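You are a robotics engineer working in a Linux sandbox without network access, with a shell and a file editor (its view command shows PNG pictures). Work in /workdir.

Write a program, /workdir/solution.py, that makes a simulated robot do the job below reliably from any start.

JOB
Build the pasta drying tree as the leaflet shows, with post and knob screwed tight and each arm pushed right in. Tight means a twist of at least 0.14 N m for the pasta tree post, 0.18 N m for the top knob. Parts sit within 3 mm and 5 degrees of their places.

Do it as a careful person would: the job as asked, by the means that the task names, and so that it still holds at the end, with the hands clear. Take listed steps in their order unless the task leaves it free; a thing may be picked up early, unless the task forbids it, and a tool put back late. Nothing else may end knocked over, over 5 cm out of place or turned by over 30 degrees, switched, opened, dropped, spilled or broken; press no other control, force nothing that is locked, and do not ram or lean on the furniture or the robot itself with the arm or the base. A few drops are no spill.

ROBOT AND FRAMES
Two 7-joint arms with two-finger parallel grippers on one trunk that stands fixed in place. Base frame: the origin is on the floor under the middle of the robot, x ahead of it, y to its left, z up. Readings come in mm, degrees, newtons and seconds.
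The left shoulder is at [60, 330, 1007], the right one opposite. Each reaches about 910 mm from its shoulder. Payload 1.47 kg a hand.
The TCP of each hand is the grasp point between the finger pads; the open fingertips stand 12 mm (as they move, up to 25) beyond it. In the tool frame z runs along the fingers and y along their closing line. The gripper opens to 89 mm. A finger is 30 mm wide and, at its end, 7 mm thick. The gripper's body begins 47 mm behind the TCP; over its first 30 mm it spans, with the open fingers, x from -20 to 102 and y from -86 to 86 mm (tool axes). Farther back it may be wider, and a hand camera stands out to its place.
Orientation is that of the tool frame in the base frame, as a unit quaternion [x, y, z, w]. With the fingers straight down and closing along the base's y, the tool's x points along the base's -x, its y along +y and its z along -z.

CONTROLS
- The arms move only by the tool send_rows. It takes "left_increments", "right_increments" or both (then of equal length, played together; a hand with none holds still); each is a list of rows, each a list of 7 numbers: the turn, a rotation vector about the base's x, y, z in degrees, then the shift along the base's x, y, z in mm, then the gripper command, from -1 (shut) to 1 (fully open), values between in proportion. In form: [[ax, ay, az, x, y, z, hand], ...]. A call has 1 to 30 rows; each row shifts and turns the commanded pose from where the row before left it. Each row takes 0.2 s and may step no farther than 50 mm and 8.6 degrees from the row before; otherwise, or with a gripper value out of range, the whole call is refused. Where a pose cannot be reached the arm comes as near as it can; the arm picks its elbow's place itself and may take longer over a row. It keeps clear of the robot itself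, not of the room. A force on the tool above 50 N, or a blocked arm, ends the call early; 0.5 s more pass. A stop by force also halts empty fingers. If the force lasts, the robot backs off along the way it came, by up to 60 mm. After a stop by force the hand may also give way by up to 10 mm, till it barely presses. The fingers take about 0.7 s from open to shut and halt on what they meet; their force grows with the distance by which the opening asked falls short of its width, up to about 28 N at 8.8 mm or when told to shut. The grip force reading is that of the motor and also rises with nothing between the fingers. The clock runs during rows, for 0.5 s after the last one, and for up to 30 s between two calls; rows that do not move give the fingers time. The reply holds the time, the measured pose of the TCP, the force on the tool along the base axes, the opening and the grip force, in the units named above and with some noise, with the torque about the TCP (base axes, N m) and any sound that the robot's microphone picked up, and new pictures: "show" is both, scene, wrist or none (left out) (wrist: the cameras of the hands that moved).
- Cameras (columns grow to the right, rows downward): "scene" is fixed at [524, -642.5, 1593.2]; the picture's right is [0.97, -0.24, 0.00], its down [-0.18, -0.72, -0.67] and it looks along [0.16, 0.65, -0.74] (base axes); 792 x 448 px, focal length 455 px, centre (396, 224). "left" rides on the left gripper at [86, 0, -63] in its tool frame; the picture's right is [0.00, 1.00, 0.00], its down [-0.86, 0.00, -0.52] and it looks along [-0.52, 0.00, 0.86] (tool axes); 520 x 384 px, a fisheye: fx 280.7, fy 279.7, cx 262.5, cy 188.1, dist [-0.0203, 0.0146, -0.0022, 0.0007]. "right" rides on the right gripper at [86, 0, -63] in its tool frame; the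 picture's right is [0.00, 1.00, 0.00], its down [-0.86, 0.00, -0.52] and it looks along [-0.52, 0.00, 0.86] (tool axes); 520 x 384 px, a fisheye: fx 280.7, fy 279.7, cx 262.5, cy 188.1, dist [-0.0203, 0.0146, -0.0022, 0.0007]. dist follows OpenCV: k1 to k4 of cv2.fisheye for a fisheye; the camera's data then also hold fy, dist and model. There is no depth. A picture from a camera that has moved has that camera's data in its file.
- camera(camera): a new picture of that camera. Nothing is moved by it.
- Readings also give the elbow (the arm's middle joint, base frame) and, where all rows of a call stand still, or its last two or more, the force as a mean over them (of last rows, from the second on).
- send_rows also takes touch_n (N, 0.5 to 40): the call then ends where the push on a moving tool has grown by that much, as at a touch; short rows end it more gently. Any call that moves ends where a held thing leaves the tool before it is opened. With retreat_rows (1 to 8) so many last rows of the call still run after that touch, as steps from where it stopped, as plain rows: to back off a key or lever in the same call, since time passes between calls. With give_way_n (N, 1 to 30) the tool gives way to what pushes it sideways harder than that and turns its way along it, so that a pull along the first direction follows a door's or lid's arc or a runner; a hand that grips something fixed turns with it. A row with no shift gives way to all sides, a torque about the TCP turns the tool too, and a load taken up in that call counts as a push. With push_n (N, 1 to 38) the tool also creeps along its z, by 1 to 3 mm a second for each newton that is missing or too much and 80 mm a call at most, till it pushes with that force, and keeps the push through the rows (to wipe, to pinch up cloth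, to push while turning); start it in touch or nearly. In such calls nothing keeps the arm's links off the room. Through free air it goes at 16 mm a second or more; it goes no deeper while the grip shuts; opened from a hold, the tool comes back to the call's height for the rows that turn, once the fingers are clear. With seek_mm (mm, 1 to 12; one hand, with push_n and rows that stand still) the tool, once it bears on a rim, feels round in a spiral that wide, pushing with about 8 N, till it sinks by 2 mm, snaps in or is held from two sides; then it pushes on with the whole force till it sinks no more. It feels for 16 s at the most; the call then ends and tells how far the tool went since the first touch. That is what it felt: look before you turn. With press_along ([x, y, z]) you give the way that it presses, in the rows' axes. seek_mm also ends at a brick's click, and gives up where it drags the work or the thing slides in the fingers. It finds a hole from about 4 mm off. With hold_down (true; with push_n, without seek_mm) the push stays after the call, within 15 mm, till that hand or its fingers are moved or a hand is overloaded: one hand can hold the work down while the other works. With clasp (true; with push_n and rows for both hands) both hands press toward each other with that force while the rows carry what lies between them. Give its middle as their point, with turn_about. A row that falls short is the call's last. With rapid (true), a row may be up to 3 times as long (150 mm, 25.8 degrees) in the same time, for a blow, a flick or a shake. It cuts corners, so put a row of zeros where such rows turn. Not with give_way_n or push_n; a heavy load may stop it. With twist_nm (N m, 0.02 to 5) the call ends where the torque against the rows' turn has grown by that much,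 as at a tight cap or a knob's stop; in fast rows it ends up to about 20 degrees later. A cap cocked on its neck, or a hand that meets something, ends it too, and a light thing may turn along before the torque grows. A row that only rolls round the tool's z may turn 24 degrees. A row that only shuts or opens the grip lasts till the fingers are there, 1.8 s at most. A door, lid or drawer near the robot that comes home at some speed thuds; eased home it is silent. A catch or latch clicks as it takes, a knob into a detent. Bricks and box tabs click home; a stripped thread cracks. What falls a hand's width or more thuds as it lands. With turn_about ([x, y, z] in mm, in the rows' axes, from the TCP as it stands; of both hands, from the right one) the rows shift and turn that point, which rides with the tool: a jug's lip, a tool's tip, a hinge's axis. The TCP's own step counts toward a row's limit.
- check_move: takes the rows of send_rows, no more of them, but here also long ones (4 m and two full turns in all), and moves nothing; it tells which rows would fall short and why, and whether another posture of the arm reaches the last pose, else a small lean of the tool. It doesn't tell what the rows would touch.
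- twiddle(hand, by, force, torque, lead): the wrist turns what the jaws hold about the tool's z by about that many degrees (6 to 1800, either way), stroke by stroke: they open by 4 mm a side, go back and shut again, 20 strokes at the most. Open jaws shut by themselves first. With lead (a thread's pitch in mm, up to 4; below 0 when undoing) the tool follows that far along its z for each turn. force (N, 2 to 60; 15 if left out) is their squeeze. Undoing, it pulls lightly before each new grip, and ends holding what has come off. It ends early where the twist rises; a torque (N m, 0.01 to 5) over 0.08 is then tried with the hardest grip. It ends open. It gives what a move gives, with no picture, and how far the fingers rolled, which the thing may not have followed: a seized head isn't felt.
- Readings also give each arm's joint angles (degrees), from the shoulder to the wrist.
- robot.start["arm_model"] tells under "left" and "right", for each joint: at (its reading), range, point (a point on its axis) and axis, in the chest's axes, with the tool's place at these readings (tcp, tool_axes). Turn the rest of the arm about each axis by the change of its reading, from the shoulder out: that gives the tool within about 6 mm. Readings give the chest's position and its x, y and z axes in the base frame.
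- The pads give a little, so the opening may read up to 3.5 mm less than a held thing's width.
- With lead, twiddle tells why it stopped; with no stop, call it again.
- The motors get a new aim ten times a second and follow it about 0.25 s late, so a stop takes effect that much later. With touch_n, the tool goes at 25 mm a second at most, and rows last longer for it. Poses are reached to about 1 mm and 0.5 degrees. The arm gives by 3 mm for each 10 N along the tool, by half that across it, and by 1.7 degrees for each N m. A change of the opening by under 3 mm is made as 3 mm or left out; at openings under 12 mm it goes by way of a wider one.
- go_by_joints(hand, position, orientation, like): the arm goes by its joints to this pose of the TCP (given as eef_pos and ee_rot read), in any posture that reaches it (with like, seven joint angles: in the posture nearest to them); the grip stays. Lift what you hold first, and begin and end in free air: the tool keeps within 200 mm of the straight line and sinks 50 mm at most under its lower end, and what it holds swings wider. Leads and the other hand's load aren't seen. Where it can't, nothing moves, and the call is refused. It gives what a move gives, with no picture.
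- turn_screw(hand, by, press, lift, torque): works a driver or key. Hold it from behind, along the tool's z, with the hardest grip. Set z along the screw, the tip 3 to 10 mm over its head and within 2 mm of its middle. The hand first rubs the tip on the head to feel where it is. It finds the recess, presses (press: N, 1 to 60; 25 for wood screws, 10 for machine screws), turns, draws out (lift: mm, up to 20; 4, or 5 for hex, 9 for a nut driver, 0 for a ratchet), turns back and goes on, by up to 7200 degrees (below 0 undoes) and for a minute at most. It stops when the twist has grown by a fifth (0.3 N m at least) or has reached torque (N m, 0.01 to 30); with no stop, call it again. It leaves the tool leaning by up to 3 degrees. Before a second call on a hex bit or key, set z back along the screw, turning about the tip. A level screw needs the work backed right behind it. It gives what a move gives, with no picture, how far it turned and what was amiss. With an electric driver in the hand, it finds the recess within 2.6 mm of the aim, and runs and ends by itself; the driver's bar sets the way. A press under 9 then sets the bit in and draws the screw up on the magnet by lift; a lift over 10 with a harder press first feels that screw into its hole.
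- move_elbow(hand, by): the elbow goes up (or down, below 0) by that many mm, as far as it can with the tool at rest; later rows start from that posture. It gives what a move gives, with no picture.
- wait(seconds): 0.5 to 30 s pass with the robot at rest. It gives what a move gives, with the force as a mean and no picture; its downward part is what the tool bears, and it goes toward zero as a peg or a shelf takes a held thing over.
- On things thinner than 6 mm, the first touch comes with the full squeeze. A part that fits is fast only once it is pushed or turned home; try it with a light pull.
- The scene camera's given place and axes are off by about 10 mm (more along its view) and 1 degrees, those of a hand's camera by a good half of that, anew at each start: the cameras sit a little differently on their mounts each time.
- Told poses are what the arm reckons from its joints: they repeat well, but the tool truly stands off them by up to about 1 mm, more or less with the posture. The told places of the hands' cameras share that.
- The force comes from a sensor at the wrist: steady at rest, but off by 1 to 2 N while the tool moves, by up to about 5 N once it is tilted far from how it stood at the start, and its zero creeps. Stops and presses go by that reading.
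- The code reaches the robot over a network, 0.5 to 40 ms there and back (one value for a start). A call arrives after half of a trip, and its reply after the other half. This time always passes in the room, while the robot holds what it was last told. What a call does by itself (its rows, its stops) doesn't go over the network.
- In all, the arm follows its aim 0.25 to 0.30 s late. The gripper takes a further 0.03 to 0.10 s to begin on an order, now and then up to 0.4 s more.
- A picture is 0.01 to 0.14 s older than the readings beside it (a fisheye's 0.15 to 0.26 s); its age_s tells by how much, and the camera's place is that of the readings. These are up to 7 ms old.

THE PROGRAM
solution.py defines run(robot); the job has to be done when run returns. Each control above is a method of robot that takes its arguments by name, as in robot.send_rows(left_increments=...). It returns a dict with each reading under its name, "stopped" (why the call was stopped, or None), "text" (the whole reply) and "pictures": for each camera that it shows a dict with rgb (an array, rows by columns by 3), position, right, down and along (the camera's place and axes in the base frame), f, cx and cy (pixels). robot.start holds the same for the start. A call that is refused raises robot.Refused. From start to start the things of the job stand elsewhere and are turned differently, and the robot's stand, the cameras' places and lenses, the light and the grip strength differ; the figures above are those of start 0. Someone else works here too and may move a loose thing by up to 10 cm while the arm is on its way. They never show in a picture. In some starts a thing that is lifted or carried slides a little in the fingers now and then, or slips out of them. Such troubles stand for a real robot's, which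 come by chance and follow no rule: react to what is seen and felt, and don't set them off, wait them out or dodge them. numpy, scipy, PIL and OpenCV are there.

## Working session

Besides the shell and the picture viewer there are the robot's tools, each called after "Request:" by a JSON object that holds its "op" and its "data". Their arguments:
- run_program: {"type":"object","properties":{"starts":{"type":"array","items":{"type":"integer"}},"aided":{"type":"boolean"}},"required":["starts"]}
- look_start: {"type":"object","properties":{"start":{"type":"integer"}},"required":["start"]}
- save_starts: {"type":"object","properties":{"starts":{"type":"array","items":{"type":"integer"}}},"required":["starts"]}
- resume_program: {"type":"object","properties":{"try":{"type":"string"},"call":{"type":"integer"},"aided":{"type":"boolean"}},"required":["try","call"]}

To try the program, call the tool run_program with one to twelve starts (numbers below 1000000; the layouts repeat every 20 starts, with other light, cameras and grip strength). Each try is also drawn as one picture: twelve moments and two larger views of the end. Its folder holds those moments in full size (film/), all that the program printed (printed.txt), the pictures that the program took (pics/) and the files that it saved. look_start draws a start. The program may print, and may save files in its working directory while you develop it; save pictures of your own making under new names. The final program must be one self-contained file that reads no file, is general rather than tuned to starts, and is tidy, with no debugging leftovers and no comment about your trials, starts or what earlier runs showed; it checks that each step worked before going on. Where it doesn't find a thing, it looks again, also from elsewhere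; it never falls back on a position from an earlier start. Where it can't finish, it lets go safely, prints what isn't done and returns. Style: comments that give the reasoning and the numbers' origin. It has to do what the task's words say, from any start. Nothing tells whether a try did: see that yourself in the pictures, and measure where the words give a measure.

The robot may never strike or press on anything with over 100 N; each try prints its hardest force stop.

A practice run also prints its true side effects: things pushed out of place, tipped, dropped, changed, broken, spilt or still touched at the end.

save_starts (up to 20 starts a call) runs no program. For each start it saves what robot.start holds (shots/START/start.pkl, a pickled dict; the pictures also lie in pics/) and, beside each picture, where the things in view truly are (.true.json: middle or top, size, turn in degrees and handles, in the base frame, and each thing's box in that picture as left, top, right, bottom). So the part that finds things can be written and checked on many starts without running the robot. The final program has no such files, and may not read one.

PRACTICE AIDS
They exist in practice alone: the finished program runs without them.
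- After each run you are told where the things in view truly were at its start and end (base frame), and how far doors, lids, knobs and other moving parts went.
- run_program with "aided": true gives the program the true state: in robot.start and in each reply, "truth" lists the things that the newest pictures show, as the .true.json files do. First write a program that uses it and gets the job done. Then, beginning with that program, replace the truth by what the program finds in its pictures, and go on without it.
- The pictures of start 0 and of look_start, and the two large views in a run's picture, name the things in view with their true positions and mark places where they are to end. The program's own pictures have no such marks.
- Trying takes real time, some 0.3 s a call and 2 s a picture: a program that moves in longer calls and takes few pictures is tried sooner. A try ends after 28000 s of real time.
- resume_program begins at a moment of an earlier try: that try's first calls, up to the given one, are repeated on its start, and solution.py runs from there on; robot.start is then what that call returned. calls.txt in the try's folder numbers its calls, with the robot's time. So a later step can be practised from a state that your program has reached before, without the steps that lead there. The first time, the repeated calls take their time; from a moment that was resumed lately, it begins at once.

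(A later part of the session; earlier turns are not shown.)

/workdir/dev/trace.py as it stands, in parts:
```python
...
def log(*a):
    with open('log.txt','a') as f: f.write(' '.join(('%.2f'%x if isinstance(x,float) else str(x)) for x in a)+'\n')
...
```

```bash
cd /workdir && sed -n 290,486p src/f_job.py
```

```text
        return Pose(at_height(spot, tool.p[2]), lean(ahead - np.clip(off, -60, 60), tilt))

    def check_hold(self, hand, view, error=4.0, others=()):
        """A part may slide in the fingers. A little is allowed for, if it is more than the eye's
        error (mm, and 1.2 degrees with a long part). After more, the part is held too poorly and
        has to go back; the eye is trusted less with each try."""
        seen, tool, doubt = hand.seen_load(view, others), hand.pose, len(self.grasps_tried)
        part, pose = hand.load[0]
        turned = turn_between(pose.R, seen.R) @ tool.R[:, 1] if part.length > 100 else 0
        if norm(seen.p - pose.p) > 5 + doubt or abs(turned) > 4 + doubt:
            hand.origin = hand.origin * hand.hold * seen.inverse() * tool
            raise Setback(f"the {part.name} has slid in the fingers")
        if abs(turned) > 1.2:
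            pose = Pose(pose.p, turn(tool.R[:, 1], turned) @ pose.R)
        hand.hold = tool.inverse() * Pose(seen.p if norm(seen.p - pose.p) > error else pose.p, pose.R)

    def show(self, hand):
        """An arm is so thin that the hand's own camera, which looks along the pads, can't tell
        how it lies between them. So the other hand looks at it from the side, over the tree's
        top, and so flatly that the table, which has its colour, isn't behind it."""
        other = self.other(hand)
        self.rise(hand)
        hand.move(Pose([680, 330 * hand.sign, HIGH + 25], lean(0, 31)))
        other.move(Pose([640, 120 * hand.sign, 1180],
                        turn([1, 0, 0], 50 * hand.sign) @ lean(0, 31)))
        view, tool, tip = other.look(), hand.pose, finger_tip(hand.gap)
        self.park(other)
        # The two arms' errors add up to 3 mm. With the pads as the picture's datum, 1.3 are left.
        knuckles = Part("knuckles", "dark", 0, [box((-18, 18), (-15, 15), (-80, tip - 36))])
        seen, score = fit([view], Part("pads", "dark", 0, pads(hand.gap)), tool,
                          shifts(3, tool.R[:, 0], tool.axis), 5, [(knuckles, tool), *hand.load])
        if score > 0.5:
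            view.eye = view.eye.shifted(tool.p - seen.p)
        body = Part("hand", "dark", 0, [box(*b) for b in hand_boxes(hand.gap)])
        self.check_hold(hand, view, 2.0, [(body, tool)])

    def sight_tree(self, hand, spin=False):
        """Looks at the tree from where the hand is."""
        view = hand.look()
        if not self.tree.locate(view, hand.load, spin):
            raise TreeLost("the tree isn't where it was")
        return view

    def find_tree(self):
        """Looks for the tree afresh from above, in case it has been moved."""
        hand, tree = self.call(self.right), self.tree
        for y in (0, 120, -120):
            hand.move(Pose([560, y, HIGH + 30], lean(0, 31)))
            view, before = hand.look(), tree.frame
            for foot in guesses(view, FOOT, resting_poses(FOOT), 1, ()):
                tree.frame = Pose(foot.p, before.R)
                if tree.locate(view, spin=True):
                    if SQUARE in tree.stack:    # it hides the other hub from above
                        self.inspect(hand, HEX)
                    return
                tree.frame = before
        raise TreeLost("the tree wasn't found again")

    # ---- the stack

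    def over_tree(self, hand, z, azimuth, back=0.0):
        """The tool pose that holds its part upright on the tree's axis, or `back` short of it."""
        tool = standing(self.tree.point(z)) * hand.hold.inverse()
        return tool.swung(self.tree.frame.p, azimuth - facing(tool)).shifted(-back * heading(azimuth))

    def lower(self, hand, z):
        """Lowers the part till it rests, which has to be at about that height. Where it catches
        on an edge, ever wider circles find the way; the foot would slide under a harder search."""
        def left():
            return hand.load[0][1].p[2] - z

        start, catches, level = hand.pose, 0, np.inf
        for _ in range(15):
            if left() < 10 or not hand.feel((7 - left()) * UP, 4):
                hand.feel(-(left() + 7) * UP, 3, step=1.5)
            catches, level = catches + 1 if level - left() < 2 else 1, left()
            if level < 2.5 or catches > 3:
                break
            hand.stir(catches + 0.5, 2)
        # The post's place in the fingers is known to 2.5 mm; on its hole's rim it is 6 too high.
        if not -6 < left() < 4:
            part = hand.part
            hand.shift(3 * UP)
            if hand.feel(start.p - hand.pose.p, 6):     # jammed: the tree mustn't be lifted by it
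                hand.open(part.width + 20)
            raise Setback(f"the {part.name} didn't go on")

    def inspect(self, hand, part, above=0.0):
        """Looks at a part of the stack from the side, then from two other sides if need be.
        Tells whether it is there, standing about that much over its final height."""
        tree = self.tree
        if is_level(hand.pose):
            self.park(hand)
        for aside in (0, 25, -25):
            azimuth = hand.bearing(tree.frame.p) + aside
            self.rise(hand)
            hand.move(aimed_at(tree.point(max(TREE_Z[part], 970)) - 110 * heading(azimuth),
                               lean(azimuth, 40), 200))
            view = self.sight_tree(hand, spin=True)
            for hub in {HEX, SQUARE} & set(tree.stack):
                tree.add(hub, tree.pose_of(hub).yaw + tree.turn_of(view, hub))
            z = tree.height_of(view, part)
            if z and abs(z - TREE_Z[part] - above) < 3:
                return True
        return False

    def confirm(self, hand, part, above=0.0, yaw=0.0):
        """Takes the part into the tree's model, provided that it is seen there."""
        self.tree.add(part, yaw, above)
        seen = False
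        try:
            seen = self.inspect(hand, part, above)
        finally:
            if not seen:
                del self.tree.stack[part]
        return seen

    def set_post(self):
        hand = self.call(self.left)
        if self.tried is POST and self.confirm(hand, POST, PLAY[POST]):
            return
        self.pick(hand, POST, 0)
        azimuth = hand.bearing(self.tree.frame.p)
        hand.take_posture(hand.level_rest)
        stand_off = Pose(self.over_tree(hand, 960, azimuth, back=70).p, lean(azimuth, 70))
        hand.move(stand_off, step=25)
        self.check_hold(hand, self.sight_tree(hand))
        self.tried = POST
        hand.move(self.over_tree(hand, 945, azimuth), self.over_tree(hand, 927, azimuth),
                  step=20, exact=True)
        self.lower(hand, TREE_Z[POST] + PLAY[POST])
        hand.open(60)
        hand.move(stand_off, step=20)
        if not self.confirm(hand, POST, PLAY[POST]):
            raise Setback("the post isn't seen on the foot")

    def place_tree(self):
        """Stands the tree on its spot, with a hole of each hub pointing straight away from the
        robot: then none lies right behind the post for either shoulder."""
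        tree = self.tree
        # It is lifted by its top: the knob, or the post's thin part.
        part, z, width = (KNOB, 1047, KNOB.width) if KNOB in tree.stack else (POST, 1000, 16)
        for _ in range(4):
            skew = tree.skew()
            if norm(self.spot - tree.frame.p) < 12 and abs(skew) < 6:
                return
            hand = self.call(self.left if tree.frame.p[1] > 0 else self.right)
            azimuth = hand.bearing(tree.frame.p) + skew / 2
            self.grip_stack(hand, z, azimuth, width)
            try:
                hand.shift(15 * UP, step=4)
                tree.frame = standing(self.spot, tree.frame.yaw - skew)
                hand.move(Pose(tree.point(z + 15), lean(azimuth - skew, 35)),
                          step=8, turn_step=2, exact=True)
                hand.feel(-18 * UP, 9, step=2)      # till the table bears its 9 N
            except Setback as trouble:
                raise TreeLost(trouble)
            hand.open(width + 28)
            if not self.inspect(hand, part):
                break
        raise Setback("the tree isn't seen at its new place")

    def grip_stack(self, hand, z, azimuth, width):
        """Takes hold of the stack at that height, from above."""
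        def at(height, back=0.0):
            return Pose(self.tree.point(height) - back * heading(azimuth), lean(azimuth, 35))

        hand.opening = width + 28
        hand.move(at(HIGH + 10, 60), at(z + 45, 60))
        self.sight_tree(hand)
        hand.move(at(z + 45), at(z), step=20, exact=True)
        if not hand.shut_on(width):
            raise Setback("the fingers missed the tree")

    def thread(self, part):
        """Puts a hub, the spacer or the knob on the post."""
        hand, tree = self.call(self.right), self.tree
        above = PLAY.get(part, 0)
        yaw = tree.pose_of(HEX).yaw if part is SQUARE else 0
        if self.tried is part and self.confirm(hand, part, above, yaw):
            return
        # The six-sided hub goes far down the post, which must pass the palm.
        self.pick(hand, part, {HEX: 56, SPACER: 40}.get(part, 35))
        z = TREE_Z[POST] + 130 - part.low + 10      # the post's stud ends 130 over its middle
        azimuth = hand.bearing(tree.frame.p)
        if part.sides:
            azimuth += wrap(yaw - (self.over_tree(hand, z, azimuth) * hand.hold).yaw, 360 / part.sides)
        stand_off = Pose(self.over_tree(hand, z + 10, azimuth, back=70).p, lean(azimuth, 35))
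        self.rise(hand, stand_off.p[2] + 10)
        hand.move(stand_off, step=30)
        self.check_hold(hand, self.sight_tree(hand))
        self.tried = part
        hand.move(self.over_tree(hand, z, azimuth), step=20, exact=True)
        self.lower(hand, TREE_Z[part] + above)
        hand.open(part.width + 20)
        if not self.confirm(hand, part, above, yaw):
            raise Setback(f"the {part.name} isn't seen on the post")
```

```bash
cd /workdir && cat > dev/rc.sh <<'E'
#!/bin/bash
for d in "$@"; do echo "#### $d"; grep -E "DROP|RESULT|FAILED|SETBACK|took|Error" runs/$d/log.txt | grep -v "on purpose" | sed -E 's/ drying arm//; s/ arm//; s/pasta tree //; s/ *took //; s/ True [0-9]+/+/; s/ False [0-9]+/-/; s/ astray/A/; s/RESULT.*call/OK@/; s/SETBACK the /!/; s/ +/ /g' | uniq -c | awk '{n=$1; $1=""; printf "%s%s |", $0, (n>1? " x" n : "")}'; echo; done
E
chmod +x dev/rc.sh; dev/rc.sh 041_start{6,7,8,9,10,11}
```

```text
#### 041_start6
 post + | DROP post h148 | post + | !six-sided hub slipped out of the fingers x2 | six-sided hub + | spacer + | DROP spacer h94 | spacer + | square hub + | knob + | DROP knob h142 | knobA- | knobA+ x3 | knob + | short + | DROP short h114 | shortA+ x7 | shortA- | !short couldn't be picked up | shortA+ | shortA- | shortA+ x2 | !short slipped out of the fingers | shortA+ x2 | shortA- x6 | !short couldn't be picked up | shortA- x8 | !short couldn't be picked up | shortA- x8 | !short couldn't be picked up | FAILED the short couldn't be picked up | long + | DROP long h120 | longA+ | long + | OK@ 1416 | long + | DROP long h112 | long + | OK@ 1470 | long + | DROP long h110 | long + | OK@ 1525 | long + | DROP long h62 | longA+ | long + | OK@ 1610 |
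#### 041_start7
 post + | DROP post h145 | post + | six-sided hub + | spacer + | DROP spacer h128 | !spacer couldn't be picked up x5 | FAILED the spacer couldn't be picked up | short + | DROP short h104 | short + | OK@ 604 | short + | DROP short h118 | shortA+ | short + | OK@ 681 | short + | DROP short h149 | short + | OK@ 742 | short + | DROP short h49 | short + | OK@ 795 | long + | DROP long h140 | longA+ | long + | OK@ 874 | long + | DROP long h56 | long + | OK@ 930 | long + | DROP long h135 | long + | OK@ 991 | long + | DROP long h92 | long + | OK@ 1049 |
#### 041_start8
 post + | DROP post h65 | post + | six-sided hub + | spacer + | DROP spacer h90 | spacerA+ x2 | spacer + | square hub + | knob + | DROP knob h129 | knobA+ x2 | knob + | short + | DROP short h75 | shortA+ | short + | OK@ 678 | short + | DROP short h84 | shortA+ | short + | OK@ 762 | short + | DROP short h42 | short + | OK@ 815 | short + | DROP short h68 | short + | OK@ 873 | long + | DROP long h120 | longA+ | long + | OK@ 950 | long + | DROP long h59 | long + | OK@ 1004 | long + | DROP long h99 | long + | OK@ 1060 | long + | DROP long h146 | longA+ | long + | OK@ 1140 |
#### 041_start9
 post + | DROP post h133 | post + | !post isn't tight and right down | six-sided hub + | spacer + | DROP spacer h80 | spacerA+ x2 | spacer + | square hub + | knob + | DROP knob h29 | knob + | short + | DROP short h144 | shortA+ | short + | OK@ 901 | short + | DROP short h65 | short + | OK@ 957 | short + | DROP short h73 | shortA+ | short + | OK@ 1037 | short + | DROP short h96 | short + | OK@ 1093 | long + | DROP long h60 | longA+ | long + | OK@ 1174 | long + | DROP long h137 | long + | OK@ 1232 | long + | DROP long h89 | longA+ x2 | long + | OK@ 1346 | long + | DROP long h139 | long + | OK@ 1409 |
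#### 041_start10
 post + | DROP post h126 | post + | six-sided hub + | spacer + | DROP spacer h102 | spacerA+ | spacer + | square hub + | knob + | DROP knob h79 | knobA+ x2 | !right hand fell short of its aim x2 | knob + | short + | DROP short h60 | shortA+ | short + | OK@ 686 | short + | DROP short h59 | shortA+ | short + | OK@ 765 | short + | DROP short h35 | short + | OK@ 827 | short + | DROP short h71 | shortA+ | short + | OK@ 915 | long + | DROP long h126 | long + | OK@ 975 | long + | DROP long h75 | long + | OK@ 1037 | long + | DROP long h77 | long + | OK@ 1090 | long + | DROP long h48 | long + | OK@ 1144 |
#### 041_start11
 post + | DROP post h75 | post + | six-sided hub + | spacer + | DROP spacer h70 | spacer + | square hub + | knob + | DROP knob h141 | knob - | knob + | short + | DROP short h45 | short + | OK@ 551 | short + | DROP short h23 | short + | OK@ 608 | short + | DROP short h108 | short + | OK@ 668 | short + | DROP short h33 | shortA+ | short + | OK@ 748 | long + | DROP long h32 | longA+ | long + | OK@ 829 | long + | DROP long h69 | long + | OK@ 887 | long + | DROP long h52 | long + | OK@ 944 | long + | DROP long h56 | long + | OK@ 1009 |
```

```bash
cd /workdir && cat src/d_hand.py src/b_parts.py
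```

```text
# ---------------------------------------------------------------- a hand

class Setback(Exception):
    """A step didn't work out this time."""


class Shortfall(Setback):
    """The arm couldn't get there from its present posture."""


class TreeLost(Setback):
    """The tree isn't seen where it was."""


WIDE = 88.8     # the fingers' full opening
HIGH = 1085.0   # at this height the fingers pass over the finished tree


def facing(tool):
    """The azimuth that a tool pose made by lean() looks towards."""
    return azimuth_of(tool.R[:, 1]) + 90


def is_level(tool):
    """Whether the fingers point within 25 degrees of level, with the camera on top."""
    return tool.R[2, 0] > 0.9


def hand_boxes(gap):
    """Both fingers, the palm with the camera, and the wrist, as boxes in the tool frame."""
    fingers = gripper_boxes(gap)
    mirrored = [(xs, (-ys[1], -ys[0]), zs) for xs, ys, zs in fingers]
    return fingers + mirrored + [((-20, 102), (-45, 45), (-77, -47)),
                                 ((-45, 110), (-50, 50), (-130, -77)),
                                 ((-50, 50), (-50, 50), (-300, -130))]


def clearance(tool, gap, points):
    """How far the nearest of the points is from the hand."""
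    if not len(points):
        return np.inf
    boxes = np.array(hand_boxes(gap), float)
    local = tool.inverse()(points)[:, None]
    outside = np.maximum(np.maximum(boxes[..., 0] - local, local - boxes[..., 1]), 0)
    return float(np.linalg.norm(outside, axis=2).min())


class Hand:
    def __init__(self, robot, side, readings):
        self.robot, self.side, self.readings = robot, side, readings
        self.sign = 1 if side == LEFT else -1
        self.shoulder = vec(60, 330 * self.sign, 1007)
        # Its places of rest beside the tree: looking down, and level for the work on the post.
        self.rest = Pose([540, 420 * self.sign, HIGH], lean(0, 31))
        self.level_rest = Pose([740, 400 * self.sign, 1000], lean(0, 80))
        self.opening = WIDE
        self.mount, self.tint = np.zeros(6), 0.0
        self.part, self.hold = None, None       # what it holds, and that in the tool frame
        self.origin = None                      # the tool pose that puts it back

    def reading(self, name):
        return np.array(self.readings[f"{self.side}_{name}"], float)

    @property
    def pose(self):
        return Pose(self.reading("eef_pos"), Rotation.from_quat(self.reading("ee_rot")).as_matrix())

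    @property
    def gap(self):
        return float(self.reading("finger_gap"))

    @property
    def force(self):
        return self.reading("ft_force")

    @property
    def twist(self):
        return self.reading("torque")[2]

    @property
    def load(self):
        """What the hand holds, as a list of (part, pose)."""
        return [(self.part, self.pose * self.hold)] if self.part else []

    def bearing(self, point):
        return azimuth_of(point - self.shoulder)

    def reaches(self, tool):
        """From the arm's model: the wrist lies 247 behind the TCP and 76 off the tool's line
        (on the far side for a level hand), and gets 649 from the shoulder. 630 keeps the
        elbow bent."""
        q = tool.inverse()(self.shoulder) + vec(0, 0, 247)
        return np.hypot(np.hypot(q[0], q[1]) + (76 if is_level(tool) else -76), q[2]) < 630

    def within_reach(self, tool):
        """The pose, drawn level towards the shoulder as far as that takes."""
        way = -heading(self.bearing(tool.p))
        return tool.shifted(way * next((d for d in range(0, 300, 5)
                                        if self.reaches(tool.shifted(way * d))), 0))

    def rows(self, start, goal, step, turn_step=8.0):
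        twist = np.r_[turn_between(start.R, goal.R), goal.p - start.p]
        count = int(max(1, np.ceil(norm(twist[:3]) / turn_step), np.ceil(norm(twist[3:]) / step)))
        return [twist / count] * count

    def send(self, rows, **options):
        """Plays rows of (turn, shift) with the present opening. Tells whether they were stopped."""
        grip = min(self.opening / (WIDE / 2) - 1, 1.0)
        rows = [[*map(float, row), float(grip)] for row in rows]
        for i in range(0, len(rows), 30):
            reply = self.robot.send_rows(**{self.side + "_increments": rows[i:i + 30]}, **options)
            self.readings.update(reply)
            if reply["stopped"]:
                break
        if self.part and (self.gap < self.part.width / 3 or "left the" in str(reply["stopped"])):
            name, self.part = self.part.name, None
            raise Setback(f"the {name} slipped out of the fingers")
        return bool(reply["stopped"])

    def move(self, *goals, step=40.0, turn_step=8.0, exact=False):
        """Goes through free air by way of the goals. The arm sags by 1 to 3 mm, differently
        from place to place, so an exact move ends with corrections."""
        path = [self.pose, *goals]
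        rows = [row for a, b in zip(path, path[1:]) for row in self.rows(a, b, step, turn_step)]
        for _ in range(4 if exact else 1):
            if self.send(rows + [np.zeros(6)] * exact):
                raise Setback(f"the {self.side} hand met something on its way")
            rows = self.rows(self.pose, goals[-1], step)
            if norm(rows[0][3:]) < 0.6 and norm(rows[0][:3]) < 0.35:
                break
        if norm(self.pose.p - goals[-1].p) > 15:
            raise Shortfall(f"the {self.side} hand fell short of its aim")

    def shift(self, by, step=20.0):
        self.move(self.pose.shifted(by), step=step)

    def feel(self, by, force, step=5.0):
        """Shifts till it touches something with that force. Tells whether it did."""
        return self.send(self.rows(self.pose, self.pose.shifted(by), step), touch_n=force)

    def worm(self, way, length, force, sense):
        """Feels its way along the held arm's line, half a mm a row, rolling the arm by 5 degrees
        to either side. Tells whether it touched something with that force."""
        rows = [np.r_[way * sense * (2.5 if (i + 2) % 8 < 4 else -2.5), way * 0.5]
                for i in range(int(np.clip(2 * length, 4, 30)))]
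        return self.send(rows, turn_about=(self.pose.R @ self.hold.p).tolist(), touch_n=force)

    def stir(self, radius, press):
        """One small level circle, pressing that many mm on downwards."""
        path = [vec(0, 0, 0), *(radius * heading(a) - press * UP for a in range(0, 361, 45)),
                -press * UP]
        self.send([np.r_[0, 0, 0, step] for step in np.diff(path, axis=0)])

    def swing(self, centre, degrees, step=8.0, **options):
        """Turns about the vertical line through `centre`. Tells whether it was stopped."""
        count = int(np.ceil(abs(degrees) / step))
        return self.send([vec(0, 0, degrees / count, 0, 0, 0)] * count,
                         turn_about=at_height(centre - self.pose.p, 0).tolist(), **options)

    def open(self, width):
        self.part, self.opening = None, width
        self.send([np.zeros(6)])

    def shut_on(self, width):
        """Shuts the fingers. Tells whether they met something that wide (the pads give 3.5)."""
        self.open(0)
        return -4.5 < self.gap - width < 3

    def look(self):
        """A picture may be 0.26 s older than its readings, so the hand has to be at rest."""
        for _ in range(4):
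            before = self.pose
            self.send([np.zeros(6)])
            if norm(self.pose.p - before.p) < 0.6:
                break
        picture = self.robot.camera(camera=self.side)["pictures"][self.side]
        return View(picture, self.pose, self.gap, self.mount, self.tint)

    def seen_load(self, view, others=()):
        """Where a picture shows the held part, which may have sunk between the pads and turned
        about their closing line. Each mm of that has to fit a little better."""
        part, pose = self.load[0]
        x, y, z = self.pose.R.T
        down = self.pose.R @ -self.origin.R[2]      # as it was when the part was lifted
        freedom = shifts(5, x, z) + turns(5, y)
        if abs(y @ view.eye.axis) < 0.5:    # seen along the pads, half a mm across them matters
            freedom += shifts(1, y)
        fits = [fit([view], part, pose.nudged(np.r_[sunk * down, turned * y]), freedom, 5, others)
                for sunk in (0, 6, 12) for turned in {-sunk, 0, sunk}]
        seen, score = max(fits, key=lambda f: f[1] - 0.01 * norm(f[0].p - pose.p))
        return seen if score > 0.5 else pose

    def raise_elbow(self):
        """Stroke after stroke, the elbow creeps sideways and down."""
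        if abs(self.reading("joint angles")[2]) > 20:
            self.readings.update(self.robot.move_elbow(hand=self.side, by=100))

    def take_posture(self, goal):
        """Goes to the goal by the joints, elbow up and nothing twisted. Rows let the joints drift
        towards their stops, most of all where the tool swings through the forearm's line."""
        joints = self.reading("joint angles")
        if norm(self.pose.p - goal.p) < 20 and np.abs(joints[::2]).max() < 25:
            return
        try:
            self.readings.update(self.robot.go_by_joints(
                hand=self.side, position=goal.p.tolist(),
                orientation=Rotation.from_matrix(goal.R).as_quat().tolist(),
                like=[0, 0, 0, 120, 0, -60 if is_level(goal) else 50, 0]))
        except self.robot.Refused:
            self.move(goal)



# ---------------------------------------------------------------- the parts
# Sizes (mm) were measured on the parts. A part is a few convex solids, each given by its corners,
# about its own z axis, and marks: rims and creases with the normals of the faces they lie on.

def ring(radius, z, n=48, phase=0.0):
    a = np.radians(phase + np.arange(n) * 360 / n)
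    return np.column_stack([radius * np.cos(a), radius * np.sin(a), np.full(n, float(z))])


def lathe(*profile, n=32):
    return np.vstack([ring(radius, z, n) for radius, z in profile])


def box(xs, ys, zs):
    return np.array([(x, y, z) for x in xs for y in ys for z in zs], float)


def rim(points, *normals):
    return np.vstack([points, points[:1]]), np.array(normals)


class Part:
    def __init__(self, name, colour, width, solids, marks=(), sides=0):
        self.name, self.colour, self.width = name, colour, width
        self.solids, self.marks, self.sides = solids, list(marks), sides
        self.faces = [np.unique(ConvexHull(s).equations.round(4), axis=0) for s in solids]
        heights = np.vstack(solids)[:, 2]
        self.low, self.high = heights.min(), heights.max()
        self.length = self.high - self.low

    def hides(self, eye, points, grown):
        """Which points lie in or behind the part, grown by that much (all in its own frame)."""
        hidden = np.zeros(len(points), bool)
        for faces in self.faces:
            start = faces[:, :3] @ eye + faces[:, 3] - grown
            end = points @ faces[:, :3].T + faces[:, 3] - grown
            share = start / (start - end + 1e-12)
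            enters = np.where(start > 0, np.where(end < 0, share, 2), 0).max(1)
            leaves = np.where((start < 0) & (end > 0), share, 1).min(1)
            hidden |= enters < leaves
        return hidden


def hub(name, sides, width):
    """A prism 26 high with a bore of 17 and a hole of 10.5 in each side; x goes through a hole."""
    radius = width / 2 / np.cos(np.pi / sides)
    top, bottom = (ring(radius, z, sides, -180 / sides) for z in (13, -13))
    marks = [rim(ring(8.5, 13), UP), rim(ring(8.5, -13), -UP)]
    for i in range(sides):
        face, before = heading(i * 360 / sides), heading((i - 1) * 360 / sides)
        marks += [rim(lying(face * width / 2, i * 360 / sides)(ring(5.25, 0, 24)), face),
                  (top[[i, (i + 1) % sides]], np.array([face, UP])),
                  (np.array([top[i], bottom[i]]), np.array([face, before]))]
    return Part(name, "dark", width, [np.vstack([top, bottom])], marks, sides)


def arm(name, length):
    return Part(name, "pale", 10, [lathe((5.05, -length / 2), (5.05, length / 2), n=24)])


FOOT = Part("foot", "dark", 200, [lathe((100, 3), (100, 23), (95, 28), n=96)])
POST = Part("post", "pale", 26,
            [lathe((13.1, -130), (13.1, 20)), lathe((8.05, 20), (8.05, 112), (5.7, 115))])
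HEX = hub("six-sided hub", 6, 56)
SQUARE = hub("square hub", 4, 54)
SPACER = Part("spacer", "pale", 27, [lathe((14.1, -22.6), (14.1, 22.6))],
              [rim(ring(r, 22.6 * end), UP * end) for r in (8.4, 14.1) for end in (1, -1)])
KNOB = Part("knob", "red", 33,
            [lathe((12.3, -17), (16.9, -10), (16.9, 8.3), (12.2, 14.5), (6.1, 17))])
LONG = arm("long arm", 190)
SHORT = arm("short arm", 135)

TABLE_Z, TRAY_Z = 740.0, 744.0
# Heights of the parts' origins in the finished tree: the foot is 28 thick, the post's shoulder
# is 150 above it, and the hubs (26), the spacer (45) and the knob (34) are stacked on that.
TREE_Z = {FOOT: TABLE_Z, POST: 898.0, HEX: 931.0, SPACER: 966.5, SQUARE: 1002.0, KNOB: 1032.0}


def finger_tip(gap):
    """How far the fingertips stand beyond the TCP: they swing on links 57 long."""
    return np.sqrt(57 ** 2 - (gap / 2 - 8) ** 2) - 32


def pads(gap):
    """The two finger pads as they are seen, in the tool frame."""
    y, z = gap / 2, finger_tip(gap)
    return [box((-14.75, 14.75), (side * (y + 0.45), side * (y + 8.1)), (z - 51, z - 0.8))
            for side in (1, -1)]


def gripper_boxes(gap):
    """Pad, knuckle and links of the finger on the +y side, as (xs, ys, zs) in the tool frame."""
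    y, z = gap / 2, finger_tip(gap)
    return [((-15, 15), (y, y + 8), (z - 52, z)),
            ((-11, 11), (y, y + 15), (z - 60, z - 18)),
            ((-19, 19), (0.7 * y, y + 22), (z - 85, z - 48)),
            ((-12, 12), (y, y + 45), (z - 90, z - 60))]
```

```bash
cd /workdir && grep -n "STEP trial long" runs/041_start3/log.txt | head -2; n=$(grep -n "STEP trial long" runs/041_start3/log.txt | head -1 | cut -d: -f1); sed -n "$n,$((n+60))p" runs/041_start3/log.txt | cut -c1-220
```

```text
1059:== STEP trial long arm call 844
1259:== STEP trial long arm call 1041
== STEP trial long arm call 844
   rise.move r t1084 [ 631.  -301.6 1084.9] az3.2 F [-0.3 -0.3  0.5] Tz0.01 g25.9 J -22 1 25 104 0 52 0 
   park.move r t1086 [ 539.7 -419.7 1085.2] az0.3 F [-0.9  0.   0.6] Tz0.00 g25.9 J -28 -20 13 129 18 41 -25 
   posture [-28 -20  13 129  18  41 -25] [-15 -19   2 129  12  41 -20] [ 540.  -419.9 1085.1] dt 1.00 None
   survey.move l t1088 [ 595.2  348.1 1069.8] az0.2 F [ 0.6  1.6 -0.8] Tz-0.07 g43.5 J -5 -5 2 113 1 50 -2 
LOOK 112_survey t1089 call 850
   find long arm 6 [1.2 4.6 1.3 1.8 1.2 1.9]
   pick.move l t1092 [685.  310.2 825.6] az-1.2 F [0.7 1.8 0. ] Tz-0.09 g23.7 J 0 27 2 114 -4 12 4 
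LOOK 113_take t1092 call 853
   refit long arm s 1.00 moved [-0.6 -0.1  0. ] err [ 0.8 -0.6 -4.4]
   take.move l t1093 [685.  310.1 825.4] az-1.2 F [0.6 1.7 0.1] Tz-0.08 g23.7 J 0 27 2 114 -4 12 4 
   take.move l t1094 [685.6 308.3 824.6] az-0.7 F [ 1.   1.9 -0.3] Tz-0.10 g23.7 J 0 27 1 114 -5 12 5 
   take.move l t1095 [684.7 309.9 825.4] az-1.2 F [ 0.8  1.9 -0.2] Tz-0.11 g23.7 J 0 27 2 115 -4 12 4 
   take.feel l t1098 [684.1 309.5 772.2] az-1.2 F [ 1.   1.9 -0.2] Tz-0.10 g23.7 J 0 34 1 114 -5 6 5 STOP stopped in row 11 (left hand): the force on the tool changed
   take.move l t1100 [684.5 310.2 825. ] az-1.3 F [ 0.9  1.7 -0.5] Tz-0.10 g23.7 J 0 27 1 115 -4 11 4 
   took long arm  False 24
   pick.move l t1103 [ 684.9  309.7 1000.5] az-1.1 F [ 0.4  1.3 -0.4] Tz-0.06 g23.7 J -1 13 3 101 -1 42 2 
   rise.move l t1104 [ 684.5  310.  1085.9] az-1.1 F [ 0.5  1.3 -0.1] Tz-0.05 g23.7 J -1 12 3 90 -1 56 1 
   survey.move l t1105 [ 594.8  348.1 1069.5] az0.1 F [ 0.7  1.8 -0.2] Tz-0.08 g23.7 J -4 -5 1 114 1 49 -3 
LOOK 114_survey t1106 call 863
   find long arm 6 [1.5 5.  1.9 1.4 1.1 1.4]
   pick.move l t1110 [684.7 310.  825.8] az-0.8 F [0.4 0.4 0.2] Tz0.02 g23.7 J 0 38 3 86 -2 55 2 
LOOK 115_take t1111 call 866
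   refit long arm s 0.92 moved [-0.7 -0.4 -0.3] err [ 0.4 -0.2 -0.3]
   take.move l t1112 [684.7 310.2 825.7] az-0.8 F [0.5 0.4 0.2] Tz0.02 g23.7 J 0 38 3 86 -2 55 2 
   take.feel l t1115 [685. 310. 771.] az-0.8 F [0.5 0.7 0.4] Tz0.02 g23.7 J 0 43 3 87 -3 48 2 
   take.move l t1116 [684.3 309.1 770. ] az-1.3 F [0.6 0.2 0.2] Tz0.01 g23.7 J 0 43 3 87 -2 49 2 
   take.move l t1117 [685.1 310.1 771.2] az-0.8 F [0.3 0.8 0.4] Tz0.01 g23.7 J 0 43 3 87 -3 49 3 
   take.move l t1118 [683.8 310.4 770. ] az-0.8 F [0.4 0.7 0.3] Tz0.01 g23.7 J 0 43 3 88 -3 48 2 
   take.move l t1119 [684.3 308.9 770.1] az-1.3 F [0.8 0.6 0.2] Tz0.02 g23.7 J 0 43 3 87 -3 48 2 
   take.shut_on l t1120 [684.4 309.3 770.4] az-1.3 F [0.4 0.6 0.1] Tz0.02 g9.6 J 0 43 3 87 -2 49 2 
   take.move l t1121 [684.  309.6 825.5] az-0.8 F [0.4 0.8 0. ] Tz0.02 g9.6 J 0 38 3 86 -2 55 2 
   took long arm astray True 0
   pick.move l t1124 [684.  309.2 999.8] az-0.9 F [ 1.   1.5 -0.4] Tz-0.07 g9.6 J -1 13 3 102 -2 42 2 
   rise.move l t1125 [ 684.5  309.9 1084.9] az-0.9 F [ 1.1  1.7 -0.6] Tz-0.07 g9.6 J -1 11 3 90 -1 55 1 
   park.move l t1128 [ 540.5  420.2 1085.4] az-0.0 F [ 1.2  1.8 -0.8] Tz-0.12 g9.6 J -7 -19 -5 129 7 40 -16 
   put_back.move l t1133 [685.4 309.3 821.2] az-1.1 F [0.3 0.6 0. ] Tz0.01 g9.6 J 0 38 2 86 -2 54 2 
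   put_back.feel l t1136 [684.6 309.2 772.1] az-1.1 F [0.5 0.5 0.7] Tz0.01 g9.6 J 0 43 2 87 -2 48 2 STOP stopped in row 12 (left hand): the force on the tool changed
   put_back.open l t1136 [684.5 309.2 772. ] az-1.1 F [0.3 0.4 0.4] Tz0.02 g25.6 J 0 43 2 87 -2 48 2 
   put_back.move l t1139 [685.1 309.8 999.7] az-1.2 F [ 1.   1.6 -0.4] Tz-0.08 g25.6 J -1 13 3 102 -1 42 1 
   rise.move l t1141 [ 685.5  309.8 1084.6] az-1.2 F [ 1.1  1.4 -0.6] Tz-0.07 g25.6 J -1 11 3 90 -1 55 1 
   survey.move l t1143 [ 595.2  347.2 1071. ] az0.1 F [ 0.7  1.7 -0.4] Tz-0.09 g25.6 J -3 -5 1 113 1 50 -2 
LOOK 116_survey t1145 call 886
   find long arm 6 [1.2 1.3 0.4 1.1 1.3 2.3]
   pick.move l t1149 [704.6 308.2 825.9] az-1.4 F [ 0.5  0.2 -0.2] Tz0.02 g25.6 J 0 42 2 79 -2 58 1 
LOOK 117_take t1150 call 889
   refit long arm s 0.96 moved [-0.6 -0.4 -0.6] err [-0.4 -0.7 -0.6]
   take.move l t1151 [703.8 309.1 825.4] az-1.4 F [0.2 0.7 0.2] Tz0.01 g25.6 J 0 42 2 79 -2 58 1 
   take.feel l t1154 [703.5 309.4 770. ] az-1.4 F [0.2 0.6 0.2] Tz0.02 g25.6 J 0 47 2 80 -2 52 1 
   take.move l t1155 [703.7 308.  770.1] az-1.4 F [0.4 0.5 0.3] Tz0.02 g25.6 J 0 47 2 80 -2 52 2 
   take.move l t1156 [703.4 309.6 771.1] az-1.4 F [0.2 0.6 0.2] Tz0.02 g25.6 J 0 47 2 80 -2 52 1 
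   take.move l t1157 [704.  308.2 770.3] az-1.4 F [0.4 0.5 0.2] Tz0.02 g25.6 J 0 47 2 81 -2 51 2 
   take.move l t1158 [703.1 308.7 770.4] az-1.4 F [0.  0.5 0.1] Tz0.02 g25.6 J 0 47 2 81 -2 51 1 
   take.shut_on l t1159 [703.1 308.8 770.3] az-1.4 F [0.2 0.8 0.2] Tz0.03 g9.6 J 0 47 2 81 -2 51 1 
   take.move l t1161 [703.9 309.4 825.8] az-1.4 F [ 0.   0.4 -0.1] Tz0.01 g9.6 J 0 42 2 79 -2 58 1 
   took long arm astray True 0
   pick.move l t1163 [703.8 309.2 999. ] az-1.4 F [ 0.6  1.4 -1.1] Tz-0.06 g9.6 J 0 17 2 97 -1 43 1 
   rise.move l t1165 [ 703.8  309.1 1085.1] az-1.3 F [ 0.9  1.7 -0.8] Tz-0.08 g9.6 J 0 15 3 85 -1 57 1 
   park.move l t1167 [ 540.3  419.6 1084.9] az0.1 F [ 1.   2.  -0.5] Tz-0.14 g9.6 J -7 -20 -5 129 6 39 -16 
   put_back.move l t1172 [704.7 309.9 822.9] az-1.0 F [0.3 0.6 0. ] Tz0.02 g9.6 J 0 42 2 79 -2 57 1 
   put_back.move l t1173 [704.4 308.8 821.2] az-1.0 F [ 0.3  0.4 -0.3] Tz0.02 g9.6 J 0 43 2 79 -1 58 1 
```

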